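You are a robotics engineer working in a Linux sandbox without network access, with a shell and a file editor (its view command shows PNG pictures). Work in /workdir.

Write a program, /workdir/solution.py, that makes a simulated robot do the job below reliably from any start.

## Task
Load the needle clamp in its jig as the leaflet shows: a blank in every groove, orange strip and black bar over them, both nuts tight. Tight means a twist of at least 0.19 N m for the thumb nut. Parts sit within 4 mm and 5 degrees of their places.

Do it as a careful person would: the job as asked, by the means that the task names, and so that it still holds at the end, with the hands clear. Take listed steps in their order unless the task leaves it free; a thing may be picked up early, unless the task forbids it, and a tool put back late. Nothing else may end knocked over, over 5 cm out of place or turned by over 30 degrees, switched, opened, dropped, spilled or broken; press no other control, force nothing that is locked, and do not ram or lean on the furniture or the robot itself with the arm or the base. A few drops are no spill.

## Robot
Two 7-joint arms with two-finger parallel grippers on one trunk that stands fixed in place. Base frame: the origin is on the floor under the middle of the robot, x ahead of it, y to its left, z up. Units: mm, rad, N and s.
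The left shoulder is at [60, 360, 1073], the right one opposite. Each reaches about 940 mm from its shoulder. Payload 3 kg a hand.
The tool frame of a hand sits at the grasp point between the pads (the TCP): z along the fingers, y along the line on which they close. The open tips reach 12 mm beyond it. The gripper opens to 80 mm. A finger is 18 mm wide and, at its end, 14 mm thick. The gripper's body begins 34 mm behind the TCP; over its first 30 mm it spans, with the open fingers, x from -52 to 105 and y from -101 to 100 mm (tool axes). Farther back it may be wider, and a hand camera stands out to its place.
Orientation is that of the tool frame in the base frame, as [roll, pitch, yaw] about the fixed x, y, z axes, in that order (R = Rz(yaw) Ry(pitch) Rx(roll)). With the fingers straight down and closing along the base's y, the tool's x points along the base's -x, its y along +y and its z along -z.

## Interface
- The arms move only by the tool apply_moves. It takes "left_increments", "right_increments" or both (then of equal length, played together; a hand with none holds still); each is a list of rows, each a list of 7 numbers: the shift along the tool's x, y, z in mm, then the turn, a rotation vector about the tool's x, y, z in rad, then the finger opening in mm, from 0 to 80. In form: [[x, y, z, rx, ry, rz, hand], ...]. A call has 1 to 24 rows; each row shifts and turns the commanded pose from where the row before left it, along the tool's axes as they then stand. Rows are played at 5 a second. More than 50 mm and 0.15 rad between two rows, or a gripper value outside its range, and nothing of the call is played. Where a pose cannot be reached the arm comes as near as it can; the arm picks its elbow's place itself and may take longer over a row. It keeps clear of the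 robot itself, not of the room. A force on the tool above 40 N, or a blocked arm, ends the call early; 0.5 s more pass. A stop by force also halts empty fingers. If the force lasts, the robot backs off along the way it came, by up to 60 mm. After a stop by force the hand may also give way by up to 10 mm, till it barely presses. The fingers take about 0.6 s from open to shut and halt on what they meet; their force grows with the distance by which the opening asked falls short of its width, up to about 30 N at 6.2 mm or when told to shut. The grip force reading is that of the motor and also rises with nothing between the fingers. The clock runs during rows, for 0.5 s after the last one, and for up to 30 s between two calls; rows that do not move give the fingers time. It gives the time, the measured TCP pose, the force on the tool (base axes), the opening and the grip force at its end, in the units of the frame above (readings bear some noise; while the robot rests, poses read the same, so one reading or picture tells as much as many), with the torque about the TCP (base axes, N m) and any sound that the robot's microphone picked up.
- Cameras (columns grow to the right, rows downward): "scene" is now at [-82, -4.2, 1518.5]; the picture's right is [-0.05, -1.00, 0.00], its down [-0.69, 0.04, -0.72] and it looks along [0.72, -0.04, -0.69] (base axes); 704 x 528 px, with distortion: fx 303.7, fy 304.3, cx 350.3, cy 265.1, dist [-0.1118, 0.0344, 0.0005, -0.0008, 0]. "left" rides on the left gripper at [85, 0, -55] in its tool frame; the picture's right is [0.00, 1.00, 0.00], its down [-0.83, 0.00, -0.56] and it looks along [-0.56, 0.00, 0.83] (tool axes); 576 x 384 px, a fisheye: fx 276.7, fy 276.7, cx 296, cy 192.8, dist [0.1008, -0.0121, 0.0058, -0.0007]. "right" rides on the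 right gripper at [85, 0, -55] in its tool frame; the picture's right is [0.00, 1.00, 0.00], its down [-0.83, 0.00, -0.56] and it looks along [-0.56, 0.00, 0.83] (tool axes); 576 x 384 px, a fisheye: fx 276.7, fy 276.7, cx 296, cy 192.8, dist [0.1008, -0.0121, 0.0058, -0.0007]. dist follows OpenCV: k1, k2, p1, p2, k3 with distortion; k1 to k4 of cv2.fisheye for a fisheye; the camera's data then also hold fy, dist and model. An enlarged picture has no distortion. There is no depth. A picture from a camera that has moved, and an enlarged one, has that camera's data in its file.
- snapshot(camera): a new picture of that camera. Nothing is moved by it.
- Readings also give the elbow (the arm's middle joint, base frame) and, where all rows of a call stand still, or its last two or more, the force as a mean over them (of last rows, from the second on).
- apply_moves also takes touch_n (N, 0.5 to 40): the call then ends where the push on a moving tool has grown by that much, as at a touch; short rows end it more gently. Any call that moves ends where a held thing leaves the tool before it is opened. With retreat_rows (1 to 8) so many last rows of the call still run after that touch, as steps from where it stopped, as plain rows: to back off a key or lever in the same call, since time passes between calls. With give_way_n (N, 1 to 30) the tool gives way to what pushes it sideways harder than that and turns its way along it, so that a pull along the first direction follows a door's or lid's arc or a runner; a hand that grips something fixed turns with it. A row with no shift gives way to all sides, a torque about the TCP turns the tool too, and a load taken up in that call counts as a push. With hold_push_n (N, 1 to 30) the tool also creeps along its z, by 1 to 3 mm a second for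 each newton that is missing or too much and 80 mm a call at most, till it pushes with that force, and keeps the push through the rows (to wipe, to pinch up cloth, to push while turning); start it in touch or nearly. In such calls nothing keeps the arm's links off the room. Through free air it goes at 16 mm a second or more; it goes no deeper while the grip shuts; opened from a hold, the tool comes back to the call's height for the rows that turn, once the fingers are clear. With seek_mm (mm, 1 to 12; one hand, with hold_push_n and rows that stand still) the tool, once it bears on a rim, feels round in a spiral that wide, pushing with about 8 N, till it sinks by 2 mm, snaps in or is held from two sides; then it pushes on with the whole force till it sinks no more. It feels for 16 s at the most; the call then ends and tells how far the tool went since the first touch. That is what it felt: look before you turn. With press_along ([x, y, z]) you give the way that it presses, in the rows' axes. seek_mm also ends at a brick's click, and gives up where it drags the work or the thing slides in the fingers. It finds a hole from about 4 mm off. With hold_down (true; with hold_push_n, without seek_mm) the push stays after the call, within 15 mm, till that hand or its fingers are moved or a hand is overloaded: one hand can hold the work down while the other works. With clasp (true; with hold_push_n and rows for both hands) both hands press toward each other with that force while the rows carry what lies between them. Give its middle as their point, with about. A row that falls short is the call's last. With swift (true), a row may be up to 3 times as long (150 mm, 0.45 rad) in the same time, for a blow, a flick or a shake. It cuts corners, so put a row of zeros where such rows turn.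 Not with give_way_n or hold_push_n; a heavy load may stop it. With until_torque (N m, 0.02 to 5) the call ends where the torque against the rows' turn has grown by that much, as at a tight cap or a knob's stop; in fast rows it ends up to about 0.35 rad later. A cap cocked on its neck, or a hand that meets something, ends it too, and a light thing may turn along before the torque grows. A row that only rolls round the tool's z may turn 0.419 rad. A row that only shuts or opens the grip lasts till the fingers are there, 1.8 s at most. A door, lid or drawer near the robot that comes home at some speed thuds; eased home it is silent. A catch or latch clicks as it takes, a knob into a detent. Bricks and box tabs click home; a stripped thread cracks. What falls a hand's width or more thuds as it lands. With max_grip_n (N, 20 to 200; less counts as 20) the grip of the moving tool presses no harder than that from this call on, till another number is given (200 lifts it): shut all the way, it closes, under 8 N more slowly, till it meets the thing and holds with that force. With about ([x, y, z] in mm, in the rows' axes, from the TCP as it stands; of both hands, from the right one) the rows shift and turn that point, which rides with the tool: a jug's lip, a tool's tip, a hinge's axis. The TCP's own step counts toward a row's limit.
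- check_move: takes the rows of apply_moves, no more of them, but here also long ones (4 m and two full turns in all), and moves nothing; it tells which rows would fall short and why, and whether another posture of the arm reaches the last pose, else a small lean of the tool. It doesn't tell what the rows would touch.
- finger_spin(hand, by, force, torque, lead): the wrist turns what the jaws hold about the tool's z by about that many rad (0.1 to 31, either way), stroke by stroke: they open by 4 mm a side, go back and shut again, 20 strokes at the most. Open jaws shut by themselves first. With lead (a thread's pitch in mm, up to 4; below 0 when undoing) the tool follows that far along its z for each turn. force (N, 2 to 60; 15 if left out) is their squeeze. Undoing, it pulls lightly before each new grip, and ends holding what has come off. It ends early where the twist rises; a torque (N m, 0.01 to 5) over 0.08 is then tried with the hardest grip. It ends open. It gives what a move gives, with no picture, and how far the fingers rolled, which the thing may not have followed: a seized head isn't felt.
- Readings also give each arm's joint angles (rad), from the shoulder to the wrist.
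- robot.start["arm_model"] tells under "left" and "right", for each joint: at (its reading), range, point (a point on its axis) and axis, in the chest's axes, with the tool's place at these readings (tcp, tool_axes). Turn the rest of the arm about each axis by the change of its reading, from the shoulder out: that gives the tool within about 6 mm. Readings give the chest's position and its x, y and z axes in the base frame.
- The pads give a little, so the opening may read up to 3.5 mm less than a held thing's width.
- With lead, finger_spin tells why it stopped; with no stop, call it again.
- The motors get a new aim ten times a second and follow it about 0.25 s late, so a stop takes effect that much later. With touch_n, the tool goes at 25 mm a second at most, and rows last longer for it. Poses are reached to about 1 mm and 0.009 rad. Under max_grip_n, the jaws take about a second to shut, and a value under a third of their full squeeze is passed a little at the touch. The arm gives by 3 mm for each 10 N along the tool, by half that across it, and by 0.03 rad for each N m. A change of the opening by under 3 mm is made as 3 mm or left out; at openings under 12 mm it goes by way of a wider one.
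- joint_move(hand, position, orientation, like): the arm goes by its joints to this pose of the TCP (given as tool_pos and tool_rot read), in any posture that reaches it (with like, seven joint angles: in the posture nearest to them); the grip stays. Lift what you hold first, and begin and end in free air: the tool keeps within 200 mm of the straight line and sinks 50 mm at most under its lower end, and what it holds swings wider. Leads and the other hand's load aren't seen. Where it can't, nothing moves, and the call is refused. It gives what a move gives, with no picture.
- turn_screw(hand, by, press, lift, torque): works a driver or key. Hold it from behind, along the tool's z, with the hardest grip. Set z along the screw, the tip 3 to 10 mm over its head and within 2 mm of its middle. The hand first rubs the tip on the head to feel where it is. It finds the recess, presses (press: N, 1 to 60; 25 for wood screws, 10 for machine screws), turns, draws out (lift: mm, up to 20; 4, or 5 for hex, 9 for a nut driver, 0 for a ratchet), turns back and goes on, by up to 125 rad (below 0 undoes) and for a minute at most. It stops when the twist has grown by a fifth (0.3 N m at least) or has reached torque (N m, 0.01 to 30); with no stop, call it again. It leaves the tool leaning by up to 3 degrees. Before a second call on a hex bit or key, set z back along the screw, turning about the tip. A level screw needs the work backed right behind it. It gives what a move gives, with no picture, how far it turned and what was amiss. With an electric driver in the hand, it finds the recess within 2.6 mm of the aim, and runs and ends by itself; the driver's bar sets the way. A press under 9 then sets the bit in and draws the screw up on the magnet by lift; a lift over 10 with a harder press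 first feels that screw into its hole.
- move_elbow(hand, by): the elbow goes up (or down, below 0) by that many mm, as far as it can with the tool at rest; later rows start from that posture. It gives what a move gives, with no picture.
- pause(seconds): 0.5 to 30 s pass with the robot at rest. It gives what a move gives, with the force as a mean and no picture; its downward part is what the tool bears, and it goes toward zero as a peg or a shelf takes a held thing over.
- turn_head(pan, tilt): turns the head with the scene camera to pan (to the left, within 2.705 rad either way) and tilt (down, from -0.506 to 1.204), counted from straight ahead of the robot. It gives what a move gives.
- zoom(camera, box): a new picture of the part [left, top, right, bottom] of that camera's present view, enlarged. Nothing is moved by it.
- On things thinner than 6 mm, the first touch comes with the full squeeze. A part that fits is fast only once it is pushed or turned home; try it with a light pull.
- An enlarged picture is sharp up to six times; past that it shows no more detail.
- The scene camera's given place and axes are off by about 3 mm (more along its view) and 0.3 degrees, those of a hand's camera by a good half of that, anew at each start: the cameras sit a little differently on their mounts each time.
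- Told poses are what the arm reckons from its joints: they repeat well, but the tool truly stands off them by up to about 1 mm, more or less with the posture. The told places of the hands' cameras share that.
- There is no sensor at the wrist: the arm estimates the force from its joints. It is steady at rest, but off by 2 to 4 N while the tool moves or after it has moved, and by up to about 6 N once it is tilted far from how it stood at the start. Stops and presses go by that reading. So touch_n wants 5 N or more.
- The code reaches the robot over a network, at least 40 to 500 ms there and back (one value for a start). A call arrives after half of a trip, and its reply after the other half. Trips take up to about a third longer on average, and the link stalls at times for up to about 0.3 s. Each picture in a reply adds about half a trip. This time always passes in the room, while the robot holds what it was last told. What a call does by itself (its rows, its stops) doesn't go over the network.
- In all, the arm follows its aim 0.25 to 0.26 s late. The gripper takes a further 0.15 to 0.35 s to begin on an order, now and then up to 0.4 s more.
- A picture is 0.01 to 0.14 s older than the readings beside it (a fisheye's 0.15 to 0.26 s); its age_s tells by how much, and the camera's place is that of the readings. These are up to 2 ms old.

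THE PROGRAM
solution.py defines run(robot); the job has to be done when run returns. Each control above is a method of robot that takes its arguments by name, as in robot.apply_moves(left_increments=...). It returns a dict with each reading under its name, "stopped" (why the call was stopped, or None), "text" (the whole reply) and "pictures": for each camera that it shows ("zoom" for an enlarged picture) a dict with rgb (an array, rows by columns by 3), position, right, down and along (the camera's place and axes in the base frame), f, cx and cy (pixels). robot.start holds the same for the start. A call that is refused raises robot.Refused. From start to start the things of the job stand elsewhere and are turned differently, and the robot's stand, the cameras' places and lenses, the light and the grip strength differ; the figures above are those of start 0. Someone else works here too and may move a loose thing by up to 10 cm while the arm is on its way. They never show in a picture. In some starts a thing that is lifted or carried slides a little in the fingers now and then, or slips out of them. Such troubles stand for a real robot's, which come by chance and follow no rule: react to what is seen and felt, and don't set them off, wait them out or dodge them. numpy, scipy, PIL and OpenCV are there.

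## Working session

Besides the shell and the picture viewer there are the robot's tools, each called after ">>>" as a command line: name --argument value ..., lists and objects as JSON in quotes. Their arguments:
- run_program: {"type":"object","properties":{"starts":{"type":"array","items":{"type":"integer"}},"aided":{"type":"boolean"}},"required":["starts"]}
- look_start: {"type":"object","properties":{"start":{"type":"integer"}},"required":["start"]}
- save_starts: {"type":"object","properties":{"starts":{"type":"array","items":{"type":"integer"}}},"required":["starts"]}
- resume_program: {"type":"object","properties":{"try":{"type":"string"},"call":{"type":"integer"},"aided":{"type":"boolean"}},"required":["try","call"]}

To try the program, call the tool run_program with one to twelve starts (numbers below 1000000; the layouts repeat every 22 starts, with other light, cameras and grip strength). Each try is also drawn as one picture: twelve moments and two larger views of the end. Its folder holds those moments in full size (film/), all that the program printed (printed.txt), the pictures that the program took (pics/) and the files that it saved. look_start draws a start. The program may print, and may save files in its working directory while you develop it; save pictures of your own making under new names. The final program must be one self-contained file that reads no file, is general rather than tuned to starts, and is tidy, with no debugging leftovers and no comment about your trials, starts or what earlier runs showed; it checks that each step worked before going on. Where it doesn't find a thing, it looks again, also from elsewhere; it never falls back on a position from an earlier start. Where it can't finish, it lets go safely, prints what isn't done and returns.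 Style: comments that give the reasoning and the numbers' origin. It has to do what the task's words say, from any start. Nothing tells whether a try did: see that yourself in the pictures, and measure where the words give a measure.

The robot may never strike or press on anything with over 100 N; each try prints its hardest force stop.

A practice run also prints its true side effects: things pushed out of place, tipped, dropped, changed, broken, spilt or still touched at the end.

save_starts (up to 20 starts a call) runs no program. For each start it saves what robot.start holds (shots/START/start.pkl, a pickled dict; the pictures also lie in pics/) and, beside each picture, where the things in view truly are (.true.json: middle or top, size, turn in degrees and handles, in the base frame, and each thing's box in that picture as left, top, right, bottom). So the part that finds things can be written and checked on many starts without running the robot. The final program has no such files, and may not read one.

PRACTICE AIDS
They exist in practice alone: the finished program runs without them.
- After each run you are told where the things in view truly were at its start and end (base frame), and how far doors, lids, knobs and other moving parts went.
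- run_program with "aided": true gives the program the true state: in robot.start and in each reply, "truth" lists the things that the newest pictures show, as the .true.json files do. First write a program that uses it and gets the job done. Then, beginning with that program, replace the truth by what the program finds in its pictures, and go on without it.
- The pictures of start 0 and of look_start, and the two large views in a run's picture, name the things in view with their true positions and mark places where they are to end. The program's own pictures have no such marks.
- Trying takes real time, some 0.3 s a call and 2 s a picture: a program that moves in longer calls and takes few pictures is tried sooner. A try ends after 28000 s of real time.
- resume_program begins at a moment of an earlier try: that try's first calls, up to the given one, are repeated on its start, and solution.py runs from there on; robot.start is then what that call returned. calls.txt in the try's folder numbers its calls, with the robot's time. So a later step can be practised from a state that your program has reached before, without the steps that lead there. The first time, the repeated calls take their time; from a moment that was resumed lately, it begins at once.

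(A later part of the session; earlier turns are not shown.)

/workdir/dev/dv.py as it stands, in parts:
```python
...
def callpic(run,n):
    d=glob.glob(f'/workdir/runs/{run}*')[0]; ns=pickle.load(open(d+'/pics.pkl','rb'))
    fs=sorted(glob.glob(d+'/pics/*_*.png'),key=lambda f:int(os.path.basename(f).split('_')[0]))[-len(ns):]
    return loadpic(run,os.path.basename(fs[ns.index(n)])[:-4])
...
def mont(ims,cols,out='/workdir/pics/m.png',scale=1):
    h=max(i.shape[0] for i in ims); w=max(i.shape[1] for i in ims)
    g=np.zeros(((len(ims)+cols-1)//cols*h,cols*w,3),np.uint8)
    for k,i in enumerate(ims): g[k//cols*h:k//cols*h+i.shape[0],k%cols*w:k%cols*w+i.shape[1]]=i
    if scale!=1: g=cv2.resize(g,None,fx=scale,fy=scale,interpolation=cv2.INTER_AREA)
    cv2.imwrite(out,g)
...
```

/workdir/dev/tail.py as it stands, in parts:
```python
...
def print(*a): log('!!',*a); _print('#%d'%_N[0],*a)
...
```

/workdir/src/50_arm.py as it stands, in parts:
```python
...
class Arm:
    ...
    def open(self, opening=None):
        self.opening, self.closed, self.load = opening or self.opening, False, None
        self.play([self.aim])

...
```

>>> run_program --starts '[26,8,3,25,9]'

```text
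start 26: the program ran to its end; ended at 1028 s after 432 calls; force stops 0; side effects: none; picture: runs/024_start26/film.png
truly, at the start (base frame, mm): grooved clamp jaw middle [632.0, -376.0, 761.0], turned -102.0 degrees; needle blank middle [753.0, 361.0, 762.0], turned -98.0 degrees; needle blank middle [751.0, 343.0, 762.0], turned -98.0 degrees; needle blank middle [750.0, 325.0, 762.0], turned -98.0 degrees; needle blank middle [745.0, 307.0, 762.0], turned -98.0 degrees; needle blank middle [743.0, 289.0, 762.0], turned -98.0 degrees; needle blank middle [742.0, 271.0, 762.0], turned -98.0 degrees; needle blank middle [737.0, 254.0, 762.0], turned -98.0 degrees; needle blank middle [736.0, 236.0, 762.0], turned -98.0 degrees; needle blank middle [734.0, 218.0, 762.0], turned -98.0 degrees; needle blank middle [730.0, 200.0, 762.0], turned -98.0 degrees; pressure strip middle [737.0, -356.0, 763.0], turned -86.0 degrees; clamp bar middle [797.0, -352.0, 765.0], turned -86.0 degrees; thumb nut middle [929.0, -276.0, 746.0], turned -104.0 degrees; thumb nut middle [879.0, -311.0, 746.0], turned -79.0 degrees; blank pallet middle [742.0, 280.0, 752.0], turned -98.0 degrees
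truly, at the end (base frame, mm): grooved clamp jaw middle [816.0, -50.0, 771.0], turned -90.0 degrees; needle blank middle [776.0, -131.0, 764.0], turned -90.0 degrees; needle blank middle [777.0, -113.0, 764.0], turned -90.0 degrees; needle blank middle [777.0, -95.0, 764.0], turned -90.0 degrees; needle blank middle [777.0, -76.0, 764.0], turned -90.0 degrees; needle blank middle [776.0, -59.0, 764.0], turned -90.0 degrees; needle blank middle [777.0, -41.0, 764.0], turned -90.0 degrees; needle blank middle [775.0, -23.0, 764.0], turned -90.0 degrees; needle blank middle [777.0, -4.0, 764.0], turned 90.0 degrees; needle blank middle [776.0, 13.0, 764.0], turned -90.0 degrees; needle blank middle [776.0, 31.0, 764.0], turned -90.0 degrees; pressure strip middle [807.0, -50.0, 768.0], turned -90.0 degrees; clamp bar middle [808.0, -50.0, 776.0], turned -90.0 degrees; thumb nut middle [807.0, 60.0, 787.0], turned -127.0 degrees; thumb nut middle [807.0, -160.0, 787.0], turned -100.0 degrees; blank pallet middle [742.0, 280.0, 752.0], turned -98.0 degrees
#208 Mishap: the bar doesn't lie in its place.
#243 Mishap: the bar doesn't lie in its place.
#432 The clamp is loaded. The nuts took 0.27 and 0.23 N m.

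start 8: the program ran to its end; ended at 1016 s after 406 calls; force stops 0; side effects: none; picture: runs/024_start8/film.png
truly, at the start (base frame, mm): grooved clamp jaw middle [635.0, -288.0, 761.0], turned -76.0 degrees; needle blank middle [678.0, 317.0, 762.0], turned -94.0 degrees; needle blank middle [677.0, 299.0, 762.0], turned -94.0 degrees; needle blank middle [677.0, 281.0, 762.0], turned -94.0 degrees; needle blank middle [674.0, 263.0, 762.0], turned -94.0 degrees; needle blank middle [674.0, 245.0, 762.0], turned -94.0 degrees; needle blank middle [674.0, 227.0, 762.0], turned -94.0 degrees; needle blank middle [671.0, 209.0, 762.0], turned -94.0 degrees; needle blank middle [670.0, 191.0, 762.0], turned -94.0 degrees; needle blank middle [670.0, 173.0, 762.0], turned -94.0 degrees; needle blank middle [667.0, 155.0, 762.0], turned -94.0 degrees; pressure strip middle [739.0, -352.0, 763.0], turned -89.0 degrees; clamp bar middle [799.0, -351.0, 765.0], turned -89.0 degrees; thumb nut middle [865.0, -262.0, 746.0], turned -75.0 degrees; thumb nut middle [880.0, -356.0, 746.0], turned -97.0 degrees; blank pallet middle [673.0, 236.0, 752.0], turned -94.0 degrees
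truly, at the end (base frame, mm): grooved clamp jaw middle [817.0, -49.0, 771.0], turned -90.0 degrees; needle blank middle [777.0, -131.0, 764.0], turned -90.0 degrees; needle blank middle [778.0, -113.0, 764.0], turned -90.0 degrees; needle blank middle [776.0, -95.0, 764.0], turned -90.0 degrees; needle blank middle [778.0, -77.0, 764.0], turned -90.0 degrees; needle blank middle [777.0, -59.0, 764.0], turned -90.0 degrees; needle blank middle [777.0, -41.0, 764.0], turned -90.0 degrees; needle blank middle [776.0, -23.0, 764.0], turned 90.0 degrees; needle blank middle [776.0, -5.0, 764.0], turned -90.0 degrees; needle blank middle [778.0, 13.0, 764.0], turned 90.0 degrees; needle blank middle [777.0, 31.0, 764.0], turned -90.0 degrees; pressure strip middle [808.0, -50.0, 768.0], turned -90.0 degrees; clamp bar middle [808.0, -49.0, 776.0], turned -90.0 degrees; thumb nut middle [808.0, -159.0, 787.0], turned -97.0 degrees; thumb nut middle [808.0, 61.0, 787.0], turned -124.0 degrees; blank pallet middle [673.0, 236.0, 752.0], turned -94.0 degrees
#406 The clamp is loaded. The nuts took 0.28 and 0.23 N m.

start 3: the program ran to its end; ended at 691 s after 310 calls; force stops 0; side effects: none; picture: runs/024_start3/film.png
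truly, at the start (base frame, mm): grooved clamp jaw middle [599.0, -357.0, 761.0], turned -82.0 degrees; needle blank middle [632.0, 301.0, 762.0], turned -58.0 degrees; needle blank middle [643.0, 286.0, 762.0], turned -58.0 degrees; needle blank middle [653.0, 271.0, 762.0], turned -58.0 degrees; needle blank middle [661.0, 255.0, 762.0], turned -58.0 degrees; needle blank middle [672.0, 240.0, 762.0], turned -58.0 degrees; needle blank middle [682.0, 226.0, 762.0], turned -58.0 degrees; needle blank middle [690.0, 209.0, 762.0], turned -58.0 degrees; needle blank middle [700.0, 195.0, 762.0], turned -58.0 degrees; needle blank middle [711.0, 180.0, 762.0], turned -58.0 degrees; needle blank middle [719.0, 164.0, 762.0], turned -58.0 degrees; pressure strip middle [723.0, -358.0, 763.0], turned -92.0 degrees; clamp bar middle [783.0, -360.0, 765.0], turned -92.0 degrees; thumb nut middle [845.0, -298.0, 746.0], turned -90.0 degrees; thumb nut middle [892.0, -275.0, 746.0], turned -82.0 degrees; blank pallet middle [676.0, 233.0, 752.0], turned -58.0 degrees
truly, at the end (base frame, mm): grooved clamp jaw middle [816.0, -50.0, 771.0], turned -90.0 degrees; needle blank middle [777.0, -131.0, 764.0], turned -90.0 degrees; needle blank middle [776.0, -113.0, 764.0], turned -90.0 degrees; needle blank middle [777.0, -95.0, 764.0], turned -90.0 degrees; needle blank middle [776.0, -77.0, 764.0], turned -90.0 degrees; needle blank middle [777.0, -59.0, 764.0], turned -90.0 degrees; needle blank middle [776.0, -41.0, 764.0], turned -90.0 degrees; needle blank middle [775.0, -23.0, 764.0], turned -90.0 degrees; needle blank middle [776.0, -5.0, 764.0], turned -90.0 degrees; needle blank middle [777.0, 13.0, 764.0], turned -90.0 degrees; needle blank middle [775.0, 31.0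, 764.0], turned -90.0 degrees; pressure strip middle [807.0, -42.0, 795.0], turned -89.0 degrees; clamp bar middle [783.0, -360.0, 765.0], turned -92.0 degrees; thumb nut middle [845.0, -298.0, 746.0], turned -90.0 degrees; thumb nut middle [892.0, -275.0, 746.0], turned -82.0 degrees; blank pallet middle [677.0, 231.0, 752.0], turned -58.0 degrees
#196 Mishap: the strip doesn't lie in its place.
#219 Mishap: the fingers didn't get the strip.
#235 Mishap: the fingers didn't get the strip.
#251 Mishap: the fingers didn't get the strip.
#264 Mishap: the strip is not where it was.
#303 Mishap: the strip won't go into its place as it is held.
#303 Stopped: the strip won't go into its place as it is held.
#310 Not done: strip is not in place; bar is not in place; nut 0 is not in place; nut 1 is not in place; nut 0 is not tight; nut 1 is not tight.

start 25: the program ran to its end; ended at 1189 s after 514 calls; force stops 0; side effects: none; picture: runs/024_start25/film.png
truly, at the start (base frame, mm): grooved clamp jaw middle [599.0, -357.0, 761.0], turned -82.0 degrees; needle blank middle [632.0, 301.0, 762.0], turned -58.0 degrees; needle blank middle [643.0, 286.0, 762.0], turned -58.0 degrees; needle blank middle [653.0, 271.0, 762.0], turned -58.0 degrees; needle blank middle [661.0, 255.0, 762.0], turned -58.0 degrees; needle blank middle [672.0, 240.0, 762.0], turned -58.0 degrees; needle blank middle [682.0, 226.0, 762.0], turned -58.0 degrees; needle blank middle [690.0, 209.0, 762.0], turned -58.0 degrees; needle blank middle [700.0, 195.0, 762.0], turned -58.0 degrees; needle blank middle [711.0, 180.0, 762.0], turned -58.0 degrees; needle blank middle [719.0, 164.0, 762.0], turned -58.0 degrees; pressure strip middle [723.0, -358.0, 763.0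], turned -92.0 degrees; clamp bar middle [783.0, -360.0, 765.0], turned -92.0 degrees; thumb nut middle [845.0, -298.0, 746.0], turned -90.0 degrees; thumb nut middle [892.0, -275.0, 746.0], turned -82.0 degrees; blank pallet middle [676.0, 233.0, 752.0], turned -58.0 degrees
truly, at the end (base frame, mm): grooved clamp jaw middle [816.0, -50.0, 771.0], turned -90.0 degrees; needle blank middle [777.0, -131.0, 764.0], turned -90.0 degrees; needle blank middle [777.0, -113.0, 764.0], turned -90.0 degrees; needle blank middle [777.0, -95.0, 764.0], turned -89.0 degrees; needle blank middle [777.0, -77.0, 764.0], turned -90.0 degrees; needle blank middle [777.0, -59.0, 764.0], turned -90.0 degrees; needle blank middle [775.0, -41.0, 764.0], turned -90.0 degrees; needle blank middle [777.0, -23.0, 764.0], turned -90.0 degrees; needle blank middle [777.0, -5.0, 764.0], turned 90.0 degrees; needle blank middle [775.0, 13.0, 764.0], turned -90.0 degrees; needle blank middle [776.0, 31.0, 764.0], turned -90.0 degrees; pressure strip middle [807.0, -50.0, 768.0], turned -90.0 degrees; clamp bar middle [807.0, -50.0, 776.0], turned -90.0 degrees; thumb nut middle [807.0, 60.0, 787.0], turned -120.0 degrees; thumb nut middle [807.0, -160.0, 787.0], turned -106.0 degrees; blank pallet middle [677.0, 232.0, 752.0], turned -58.0 degrees
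#213 Mishap: the bar doesn't lie in its place.
#514 The clamp is loaded. The nuts took 0.22 and 0.29 N m.

start 9: the program ran to its end; ended at 1064 s after 400 calls; force stops 0; side effects: none; picture: runs/024_start9/film.png
truly, at the start (base frame, mm): grooved clamp jaw middle [648.0, -401.0, 761.0], turned -91.0 degrees; needle blank middle [702.0, 313.0, 762.0], turned -98.0 degrees; needle blank middle [701.0, 295.0, 762.0], turned -98.0 degrees; needle blank middle [699.0, 277.0, 762.0], turned -98.0 degrees; needle blank middle [695.0, 259.0, 762.0], turned -98.0 degrees; needle blank middle [694.0, 241.0, 762.0], turned -98.0 degrees; needle blank middle [692.0, 223.0, 762.0], turned -98.0 degrees; needle blank middle [688.0, 206.0, 762.0], turned -98.0 degrees; needle blank middle [687.0, 188.0, 762.0], turned -98.0 degrees; needle blank middle [685.0, 170.0, 762.0], turned -98.0 degrees; needle blank middle [681.0, 152.0, 762.0], turned -98.0 degrees; pressure strip middle [744.0, -357.0, 763.0], turned -91.0 degrees; clamp bar middle [804.0, -358.0, 765.0], turned -91.0 degrees; thumb nut middle [884.0, -275.0, 746.0], turned -62.0 degrees; thumb nut middle [943.0, -336.0, 746.0], turned -98.0 degrees; blank pallet middle [693.0, 232.0, 752.0], turned -98.0 degrees
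truly, at the end (base frame, mm): grooved clamp jaw middle [816.0, -50.0, 771.0], turned -90.0 degrees; needle blank middle [777.0, -131.0, 764.0], turned -90.0 degrees; needle blank middle [777.0, -113.0, 764.0], turned -90.0 degrees; needle blank middle [777.0, -95.0, 764.0], turned -90.0 degrees; needle blank middle [777.0, -77.0, 764.0], turned -90.0 degrees; needle blank middle [777.0, -59.0, 764.0], turned -90.0 degrees; needle blank middle [778.0, -41.0, 764.0], turned -90.0 degrees; needle blank middle [777.0, -23.0, 764.0], turned 90.0 degrees; needle blank middle [778.0, -5.0, 764.0], turned 90.0 degrees; needle blank middle [777.0, 13.0, 764.0], turned -90.0 degrees; needle blank middle [777.0, 31.0, 764.0], turned -90.0 degrees; pressure strip middle [807.0, -50.0, 768.0], turned -90.0 degrees; clamp bar middle [807.0, -49.0, 776.0], turned -90.0 degrees; thumb nut middle [807.0, 60.0, 787.0], turned -87.0 degrees; thumb nut middle [807.0, -160.0, 787.0], turned -127.0 degrees; blank pallet middle [693.0, 233.0, 752.0], turned -98.0 degrees
#400 The clamp is loaded. The nuts took 0.40 and 0.39 N m.
```

```bash
cd /workdir; sed -n '/checkpoint install_strip/,/#219/p' runs/024_start3/log.txt | cut -c1-165 | sed 's/ q \[.*//' | head -75
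```

```text
== checkpoint install_strip call 179 real 528 s
#180 t363 apply_ l rows24  -> [ 507.4  310.2 1032.3] w79.8 g0 F[-0.5  1.2  0. ] 
#181 t364 apply_ l rows2  -> [ 499.2  330.1 1040. ] w79.8 g0 F[ 1.6  0.2 -0.9] 
#182 t366 joint_ l rows0 {'position': [499.2, 330.1, 1040.0], 'orientation': [3.142, 0.271, 3.138], 'like': [0.0, -0.449, 0.0, 2.651, 0.0, 0.651, 0.0]} -> [ 499.3  3
    TEXT  torque [-0.13, -0.06, 0.07]
#183 t371 apply_ r rows24  -> [ 648.2 -352.5  897.5] w39.1 g0 F[-0.7 -1.2 -0.6] 
#184 t372 apply_ r rows3  -> [ 722.2 -357.   868.8] w39.1 g0 F[-0.9 -2.1 -0.6] 
   fit STRIP [185] [ 723.69 -356.49  760.37] [ 0.1   0.12 -1.42] q0.99 moved [-0.59  0.41 -0.65]
#186 t374 apply_ r rows3  -> [ 723.7 -341.2  796.9] w39.1 g0 F[ 0.5 -0.7  0.1] 
#187 t379 apply_ r rows17 {'touch_n': 7.0} -> [ 724.2 -341.6  773.7] w39.1 g0 F[ 0.5 -1.4 -0.2] 
#188 t380 apply_ r rows1  -> [ 724.1 -341.6  773.7] w27.3 g28 F[ 0.7 -1.6 -0.3] 
#189 t382 apply_ r rows5  -> [ 724.  -341.7  785.6] w27.3 g27 F[-0.7 -1.9 -0.2] 
#190 t385 apply_ r rows13  -> [807.8 -33.8 811.9] w27.3 g27 F[-0.9 -0.2 -1.8] 
   fit STRIP [191] [808.48 -49.17 797.53] [ 0.36 -0.4  -0.03] q0.99 moved [-0.21 -0.65 -0.85]
   fit shape [191] [817.35 -49.13 750.55] [ 0.04 -0.36  0.23] q0.87 moved [0.08 0.11 0.9 ]
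   see_held [-20.88  -0.21   6.29] [112.47 112.45  26.87]
#192 t387 apply_ r rows2  -> [807.2 -33.8 813.4] w27.3 g27 F[-0.8 -0.1 -1.8] 
#193 t392 apply_ r rows20 {'touch_n': 9.0} -> [807.  -33.6 785.8] w27.3 g27 F[-0.4 -0.2  0.5] 
#194 t393 apply_ r rows1  -> [807.1 -33.7 785.9] w39.3 g0 F[-0.6 -0.4  0.9] 
#195 t394 apply_ r rows3  -> [807.7 -34.7 856.2] w39.3 g0 F[ 0.  -0.7  1.3] 
   fit shape [196] [817.18 -49.07 750.5 ] [ 0.27 -0.3   0.21] q0.89 moved [ 0.33  0.06 -0.05]
   fit STRIP [196] [808.08 -47.57 763.15] [-0.27 -2.    0.48] q0.49 moved [ 0.08  0.94 -2.5 ]
!! Mishap: the strip doesn't lie in its place.
== checkpoint cover_blanks call 196 real 569 s
#197 t401 apply_ r rows24  -> [699.4 -41.2 855.5] w79.6 g0 F[ 1.4 -2.3 -0.4] 
#198 t406 apply_ r rows22  -> [719.4 -49.6 854.7] w79.6 g0 F[ 0.7 -0.5  0.4] 
   fit STRIP [200] [805.74 -62.38 776.88] [ 9.07 -3.38  3.  ] q0.65 moved [-0.3  -3.76  2.46]
   fit STRIP [200] [805.11 -60.97 779.86] [-3.28 -4.33  1.08] q0.29 moved [ 0.27 -2.84 -1.17]
   fit STRIP [200] [802.84 -45.69 781.58] [-2.23 -8.58 -0.09] q0.51 moved [ 0.15 -1.33  1.08]
   fit STRIP [200] [804.53 -58.83 780.97] [ 6.24 -4.74  2.33] q0.59 moved [ 0.13 -1.1  -0.55]
   fit STRIP [201] [802.99 -51.23 781.61] [-6.8  -1.37 -1.84] q0.58 moved [0.   0.93 1.73]
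   fit STRIP [201] [805.74 -43.3  776.18] [-7.88 -5.35 -2.34] q0.49 moved [0.31 4.3  1.  ]
   fit STRIP [201] [ 818.88 -121.55  682.82] [-1.63 -0.08 -1.02] q0.07 moved [ 0.23  0.63 -0.89]
   fit STRIP [201] [802.8  -45.83 781.85] [-2.04 -9.17 -0.05] q0.42 moved [-0.16 -0.52  1.  ]
   fit STRIP [202] [800.22  48.38 792.49] [  0.37 -56.26   3.73] q0.10 moved [ 2.4  -0.04  2.83]
   fit STRIP [202] [800.25  54.15 791.63] [  4.18 -55.76   3.11] q0.10 moved [ 1.49 -0.02  1.78]
   fit STRIP [202] [805.42 108.41 724.41] [-5.89 -0.57  6.4 ] q0.05 moved [-1.07 -0.03 -0.54]
   fit STRIP [202] [796.59  78.43 800.69] [  1.31 -54.87   3.09] q0.19 moved [-0.88 -0.12 -1.07]
   fit STRIP [203] [805.71 -44.14 788.2 ] [ -3.33 -48.4    1.28] q0.39 moved [-2.5  4.4 -1.9]
   fit STRIP [203] [801.33 -41.66 791.3 ] [ 0.26 -0.26  1.78] q0.48 moved [ 0.17  0.3  -0.  ]
   fit STRIP [203] [802.79 -45.56 781.78] [-2.13 -8.74 -0.06] q0.49 moved [ 0.43 -1.41  0.09]
   fit STRIP [203] [802.83 -44.87 781.52] [-2.62 -8.64 -0.13] q0.54 moved [ 0.38 -4.6  -0.01]
   find_in ('strip', 199, True, '[805.74 -62.38 776.88] [ 9.07 -3.38  3.  ]')
#204 t423 apply_ r rows24  -> [ 499.1 -189.   946.6] w79.6 g0 F[ 0.2 -1.3  0.1] 
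#205 t427 apply_ r rows15  -> [ 499.1 -330.4 1039.3] w79.6 g0 F[ 1.1 -0.2  1.7] 
#206 t429 joint_ r rows0 {'position': [499.1, -330.4, 1039.3], 'orientation': [3.14, 0.269, 3.14], 'like': [0.0, -0.449, 0.0, 2.653, 0.0, 0.651, 0.0]} -> [ 499.5 -33
    TEXT  torque [-0.08, 0.13, 0.17]
#207 t434 apply_ l rows24  -> [685.1  53.4 863.7] w79.8 g0 F[0.  2.7 1.3] 
#208 t435 apply_ l rows2  -> [692.   41.7 855.3] w79.8 g0 F[-0.1  3.4  1. ] 
   fit shape [209] [818.14 -50.31 748.71] [ 0.32 -0.1   0.07] q0.90 moved [-0.05 -0.24 -0.29]
   gleams_in 0 1.30
   gleams_in 1 2.02
   gleams_in 2 2.08
   gleams_in 3 1.84
   gleams_in 4 1.99
   gleams_in 5 1.69
   gleams_in 6 1.32
   gleams_in 7 1.61
   gleams_in 8 1.38
   gleams_in 9 1.52
#210 t438 apply_ l rows6  -> [ 692.8 -139.9  853.3] w79.8 g0 F[-0.4  4.4  0.6] 
   fit shape [211] [818.01 -49.76 749.15] [ 0.02 -0.12 -0.08] q0.91 moved [-0.13  0.05 -1.05]
   gleams_in 0 1.00
   gleams_in 1 1.30
   gleams_in 2 1.40
   gleams_in 3 1.39
   gleams_in 4 1.37
   gleams_in 5 1.44
   gleams_in 6 1.43
   gleams_in 7 1.58
   gleams_in 8 1.34
   gleams_in 9 1.23
== checkpoint install_strip call 211 real 623 s
#212 t445 apply_ l rows24  -> [ 506.3  310.4 1031.3] w79.8 g0 F[ 1.   0.4 -0.1] 
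#213 t446 apply_ l rows2  -> [ 499.   329.5 1039.1] w79.8 g0 F[0.2 1.1 0.8] 
```

```bash
cd /workdir; sed -n '/checkpoint install_bar/,/#250/p' runs/024_start26/log.txt | cut -c1-165 | sed 's/ q \[.*//' | head -90
```

```text
== checkpoint install_bar call 193 real 513 s
#194 t355 apply_ r rows9  -> [ 796.1 -352.5  870.6] w39.3 g0 F[0.5 0.4 0.6] 
   fit BAR [195] [ 796.86 -351.37  761.03] [0.13 0.01 4.31] q0.98 moved [ 0.33  0.27 -0.57]
#196 t356 apply_ r rows3  -> [ 795.  -336.5  799.1] w39.3 g0 F[0.  0.  0.3] 
#197 t360 apply_ r rows17 {'touch_n': 7.0} -> [ 795.5 -336.9  775.8] w39.3 g0 F[-0.9  0.9  0.5] 
#198 t362 apply_ r rows1  -> [ 795.4 -336.9  775.8] w27.7 g23 F[-1.   1.   0.7] 
#199 t363 apply_ r rows5  -> [ 795.4 -336.8  787.9] w27.7 g23 F[-2.1  0.3 -2.8] 
#200 t366 apply_ r rows12  -> [806.8 -35.3 814.1] w27.7 g22 F[-1.4 -0.2 -1.2] 
   fit BAR [201] [807.29 -49.48 797.72] [ 0.61 -0.07  0.16] q0.95 moved [-0.02  0.06 -1.88]
   fit shape [201] [816.88 -50.08 751.4 ] [-0.18 -0.41  0.  ] q0.85 moved [-0.04 -0.23  0.84]
   see_held [-21.02  -0.02   9.17] [112.9  112.79  26.59]
#202 t368 apply_ r rows2  -> [807.5 -35.1 816.3] w27.7 g24 F[-2.8  1.2 -1.5] 
   fit BAR [203] [807.99 -49.55 799.66] [0.   0.11 0.17] q0.96 moved [-0.    0.04 -0.25]
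   fit shape [203] [816.94 -50.07 751.18] [-0.18 -0.47 -0.01] q0.86 moved [0.06 0.02 1.28]
   see_held [-21.09  -0.02   9.41] [113.02 112.92  26.51]
#204 t370 apply_ r rows2  -> [807.6 -35.1 816.7] w27.7 g23 F[-3.   0.7 -1.6] 
#205 t374 apply_ r rows20 {'touch_n': 9.0} -> [807.7 -34.4 789.8] w27.7 g23 F[-0.9 -0.5 -1.4] 
#206 t376 apply_ r rows1  -> [807.7 -34.3 790. ] w38.8 g0 F[-0.8 -0.1  1. ] 
#207 t377 apply_ r rows3  -> [807.1 -33.8 859.4] w38.8 g0 F[-0.4  1.7 -0.2] 
   fit shape [208] [817.28 -50.18 751.62] [-0.04 -0.52  0.01] q0.90 moved [0.35 0.38 0.43]
   fit BAR [208] [808.37 -48.69 769.32] [ 0.85 -0.34  0.11] q0.84 moved [ 0.41  0.85 -3.41]
!! Mishap: the bar doesn't lie in its place.
== checkpoint install_bar call 208 real 546 s
#209 t383 apply_ r rows24  -> [699.9 -41.4 857.6] w80.1 g0 F[-0.4 -0.2  0.1] 
#210 t388 apply_ r rows22  -> [719.9 -49.6 855.9] w80.1 g0 F[ 0.7 -0.7 -0.2] 
   fit BAR [212] [800.43 -60.77 792.31] [ 0.07 -0.26  0.23] q0.40 moved [-0.02 -0.85 -0.  ]
   fit BAR [212] [806.75 -53.9  790.41] [ -2.31 -55.71   0.44] q0.30 moved [2.29 3.39 1.4 ]
   fit BAR [212] [806.26 -52.12 777.71] [ 1.45 -3.87  0.62] q0.74 moved [ 0.43  5.54 -0.69]
   fit BAR [212] [809.35 -45.46 783.17] [  2.09 -55.22  -0.09] q0.33 moved [ 1.23 -0.2   1.73]
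   fit BAR [213] [ 800.85 -181.46  780.76] [21.68  0.97  2.96] q0.25 moved [ 0.81  0.65 -0.77]
   fit BAR [213] [ 800.42 -177.95  773.55] [  9.19 -55.31   6.99] q0.15 moved [-1.28  0.   -0.48]
   fit BAR [213] [ 839.81 -251.96  725.74] [ -3.02 -11.72   4.05] q0.13 moved [ 1.86 -0.2   0.62]
   fit BAR [213] [ 800.24 -178.61  752.22] [  6.87 -54.17   4.85] q0.21 moved [-0.82 -0.36 -0.5 ]
   fit BAR [214] [ 791.37 -182.19  782.64] [  0.22 -48.82 -19.08] q0.13 moved [ 0.31 -0.43  0.51]
   fit BAR [214] [ 788.75 -185.31  782.22] [ 18.54  -4.79 -23.18] q0.09 moved [ 0.8  -0.53 -1.11]
   fit BAR [214] [ 788.27 -199.51  745.5 ] [  8.57   0.09 -24.91] q0.14 moved [ 0.17 -0.66 -0.96]
   fit BAR [214] [ 790.24 -192.22  757.05] [ 18.11  -5.79 -18.61] q0.12 moved [-0.41  0.38  0.85]
   fit BAR [215] [802.38 -71.33 787.48] [-6.64 -0.24 -2.27] q0.29 moved [-0.64  1.79  1.91]
   fit BAR [215] [802.11 -71.16 788.15] [-6.36  0.13 -2.19] q0.31 moved [-0.17  1.72  1.18]
   fit BAR [215] [822.3  -97.54 690.99] [-17.19   0.53  -7.14] q0.00 moved [ 0. -0.  0.]
   fit BAR [215] [806.31 -42.61 778.55] [-5.34 -8.06 -1.33] q0.71 moved [ 1.   -1.12  0.53]
   fit BAR [216] [ 799.71 -185.76  781.42] [19.44 -5.64  0.37] q0.15 moved [ 0.9   0.22 -1.03]
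   fit BAR [216] [ 798.6  -193.07  780.11] [  6.93 -57.26   2.85] q0.23 moved [-0.28 -0.82 -0.09]
   fit BAR [216] [ 818.14 -204.96  690.31] [6.16 0.87 3.14] q0.16 moved [-0.84 -0.11 -0.26]
   fit BAR [216] [ 798.29 -179.75  769.16] [  1.87 -56.39   5.33] q0.19 moved [0.7  0.14 0.9 ]
   fit BAR [217] [805.99 -47.05 777.63] [-2.1  -0.45 -0.57] q0.77 moved [ 0.11 -4.19 -2.01]
   fit BAR [217] [807.81 -49.45 772.43] [-0.17 -0.65  0.05] q0.73 moved [ 0.43 -0.43  0.  ]
   fit BAR [217] [806.79 -47.07 775.46] [-0.81 -2.34 -0.1 ] q0.75 moved [-0.23  1.54  2.5 ]
   fit BAR [217] [806.02 -47.79 777.6 ] [-1.59 -0.71 -0.4 ] q0.77 moved [-0.78  1.63  1.57]
   find_in ('bar', 211, True, '[805.99 -47.05 777.63] [-2.1  -0.45 -0.57]')
#218 t408 apply_ r rows24  -> [699.7 -48.  870.8] w38.9 g0 F[ 0.   1.2 -0.2] 
#219 t413 apply_ r rows22  -> [805.9 -47.3 886.6] w38.9 g0 F[0.1 0.4 1.1] 
   fit BAR [220] [808.32 -40.68 774.53] [-3.16  0.85  0.2 ] q0.71 moved [ 0.25  1.5  -1.64]
#221 t414 apply_ r rows3  -> [808.  -25.2 811.7] w38.9 g0 F[-2.  -0.4  0.3] 
#222 t418 apply_ r rows17 {'touch_n': 7.0} -> [808.2 -24.7 786.9] w38.9 g0 F[-1.2 -0.1  0.1] 
#223 t420 apply_ r rows1  -> [808.2 -24.6 787.1] w27.7 g22 F[-1.   0.1  0.3] 
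#224 t421 apply_ r rows5  -> [808.1 -24.4 798.9] w27.7 g23 F[ 0.4  1.  -1.7] 
#225 t423 apply_ r rows6  -> [807.2 -34.  814.3] w27.9 g23 F[-1.4  0.6 -1.6] 
   fit BAR [226] [807.15 -49.82 798.13] [ 1.92 -0.56 -0.57] q0.50 moved [-0.25 -0.22 -2.88]
   fit BAR [226] [807.36 -57.62 796.13] [ 3.85 -0.73 -0.28] q0.94 moved [-0.02  0.94 -0.97]
   fit shape [226] [816.76 -50.36 751.21] [-0.24 -0.35  0.04] q0.86 moved [0.48 0.33 1.09]
   see_held [-29.64  -0.02   6.73] [114.7  114.49  23.05]
#227 t425 apply_ r rows2  -> [807.3 -24.6 816.2] w27.7 g23 F[-2.8  0.  -1.1] 
   fit BAR [228] [807.78 -48.24 799.51] [-0.58 -0.44  0.2 ] q0.67 moved [-0.01  1.25 -0.26]
   fit BAR [228] [807.81 -48.11 799.31] [-0.64 -0.48  0.19] q0.67 moved [0.02 0.37 0.54]
   fit shape [228] [817.02 -50.55 751.26] [-0.49 -0.34  0.06] q0.84 moved [-0.25 -0.19  1.55]
   see_held [-28.6   -0.03   7.46] [114.69 114.69  23.54]
#229 t427 apply_ r rows2  -> [808.1 -26.2 817. ] w27.7 g22 F[-2.9  0.8 -1.2] 
   fit BAR [230] [808.53 -48.5  800.48] [-0.58 -0.18  0.21] q0.67 moved [-0.03  1.03  0.09]
   fit BAR [230] [808.54 -48.52 800.41] [-0.51 -0.19  0.21] q0.67 moved [-0.03  1.03  1.  ]
   fit shape [230] [817.14 -50.14 751.15] [-0.15 -0.33  0.05] q0.87 moved [-0.38 -0.09  1.39]
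   see_held [-27.61  -0.06   7.78] [114.76 114.83  23.83]
#231 t429 apply_ r rows2  -> [807.  -26.9 816.7] w27.7 g23 F[-1.4  1.  -0.3] 
   fit BAR [232] [807.52 -48.86 799.92] [-0.42 -0.14  0.14] q0.67 moved [-0.02  0.31 -0.05]
   fit BAR [232] [807.5  -49.08 799.95] [-0.16 -0.12  0.18] q0.67 moved [-0.04  1.1   0.96]
   fit shape [232] [817.09 -50.08 751.35] [-0.16 -0.34  0.07] q0.86 moved [-0.05  0.07  0.2 ]
   see_held [-27.34  -0.08   7.95] [114.45 114.69  24.29]
#233 t430 apply_ r rows2  -> [807.9 -27.7 817. ] w27.7 g24 F[-0.4  1.   1.2] 
#234 t434 apply_ r rows20 {'touch_n': 9.0} -> [808.2 -28.6 808.3] w27.7 g23 F[-0.8  0.   0.8] stopped in row 13 (right hand): the force on the tool changed by as muc
#235 t435 apply_ r rows2  -> [807.6 -28.  816.4] w27.7 g22 F[-0.8  1.4 -2.5] 
   fit BAR [236] [808.15 -49.72 799.4 ] [ 0.3  -0.05  0.19] q0.57 moved [ 0.03  0.14 -0.29]
   fit BAR [236] [808.18 -51.95 799.26] [ 0.44 -0.17  0.2 ] q0.96 moved [ 0.06 -1.08  0.57]
   fit shape [236] [817.04 -50.09 751.29] [-0.16 -0.31  0.05] q0.85 moved [-0.05 -0.01 -0.05]
   see_held [-29.43  -0.03   7.53] [114.88 114.98  23.51]
#237 t436 apply_ r rows2  -> [806.9 -25.6 817.4] w27.7 g23 F[-2.2  1.2 -1.9] 
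   fit BAR [238] [807.18 -49.11 800.46] [ 0.09 -0.02  0.23] q0.72 moved [-0.04  0.67  0.23]
   fit BAR [238] [807.21 -48.97 800.31] [ 0.01 -0.06  0.21] q0.70 moved [-0.02 -0.19  1.07]
   fit shape [238] [816.85 -50.32 751.12] [-0.16 -0.35  0.04] q0.88 moved [0.31 0.27 1.33]
   see_held [-28.73  -0.07   7.58] [114.96 115.06  23.57]
#239 t438 apply_ r rows2  -> [807.8 -25.8 816.9] w27.7 g23 F[-2.3  1.5 -0.9] 
```

```bash
cd /workdir; python - <<'E'
exec(open('dev/dv.py').read())
ims=[]
for run,n in (('024_start3',191),('024_start3',196),('024_start3',199),('024_start3',220),('024_start26',208),('024_start26',228)):
    try: ims.append(callpic(run,n)['rgb'][...,::-1])
    except Exception as e: print(n,e)
mont(ims,2)
E
sed -n '/#213 t/,/#236/p' runs/024_start3/log.txt | grep -v gleams | cut -c1-125 | sed 's/ q \[.*//' | head -22
```

```text
220 220 is not in list
#213 t446 apply_ l rows2  -> [ 499.   329.5 1039.1] w79.8 g0 F[0.2 1.1 0.8] 
#214 t452 apply_ r rows24  -> [ 576.4 -162.9  942.2] w39.5 g0 F[-0.8 -1.4  0.8] 
#215 t454 apply_ r rows7  -> [805.8 -63.6 884.9] w39.5 g0 F[ 0.3 -0.4  1.7] 
   fit STRIP [216] [806.72 -53.09 777.75] [ 8.96 -5.44  1.08] q0.81 moved [ 0.51  1.47 -1.85]
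#217 t456 apply_ r rows3  -> [804.4 -41.3 816.4] w39.5 g0 F[-0.7 -0.4 -0.6] 
#218 t461 apply_ r rows17 {'touch_n': 7.0} -> [805.6 -41.6 793.1] w39.5 g0 F[-1.1 -1.6  1.3] 
#219 t462 apply_ r rows1  -> [805.6 -41.7 793.1] w0.0 g21 F[-1.  -1.8  1. ] 
!! Mishap: the fingers didn't get the strip.
#220 t463 apply_ r rows1  -> [805.6 -41.6 793.2] w39.1 g0 F[-1.2 -1.5  1.4] 
== checkpoint cover_blanks call 220 real 643 s
#221 t469 apply_ r rows24  -> [ 499.3 -187.1  915.9] w39.1 g0 F[ 2.4 -0.8  0.3] 
#222 t472 apply_ r rows10  -> [ 499.4 -330.6 1037.7] w39.1 g0 F[ 0.9 -0.6 -0.8] 
#223 t477 apply_ l rows24  -> [685.3  51.5 862.4] w79.8 g0 F[-1.   3.5  0.9] 
#224 t478 apply_ l rows2  -> [692.9  41.  854.1] w79.8 g0 F[-1.1  3.   2.2] 
   fit shape [225] [818.32 -50.21 748.99] [ 0.3  -0.16  0.09] q0.90 moved [-0.19  0.05 -0.16]
#226 t482 apply_ l rows6  -> [ 692.9 -140.4  854.4] w79.8 g0 F[-0.7  2.5 -0.8] 
   fit shape [227] [817.87 -50.   749.07] [-0.   -0.13 -0.1 ] q0.90 moved [-0.45  0.21  0.08]
== checkpoint install_strip call 227 real 664 s
#228 t488 apply_ l rows24  -> [ 506.6  310.8 1032.3] w79.8 g0 F[-0.4  2.3  0.5] 
#229 t490 apply_ l rows2  -> [ 498.9  329.3 1039.7] w79.8 g0 F[-0.9  1.1  0.7] 
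#230 t495 apply_ r rows24  -> [ 576.5 -158.3  943.5] w39.1 g0 F[-0.5 -0.8  2.3] 
#231 t497 apply_ r rows7  -> [806.  -54.4 886.1] w39.1 g0 F[-1.4 -0.4 -0.4] 
```

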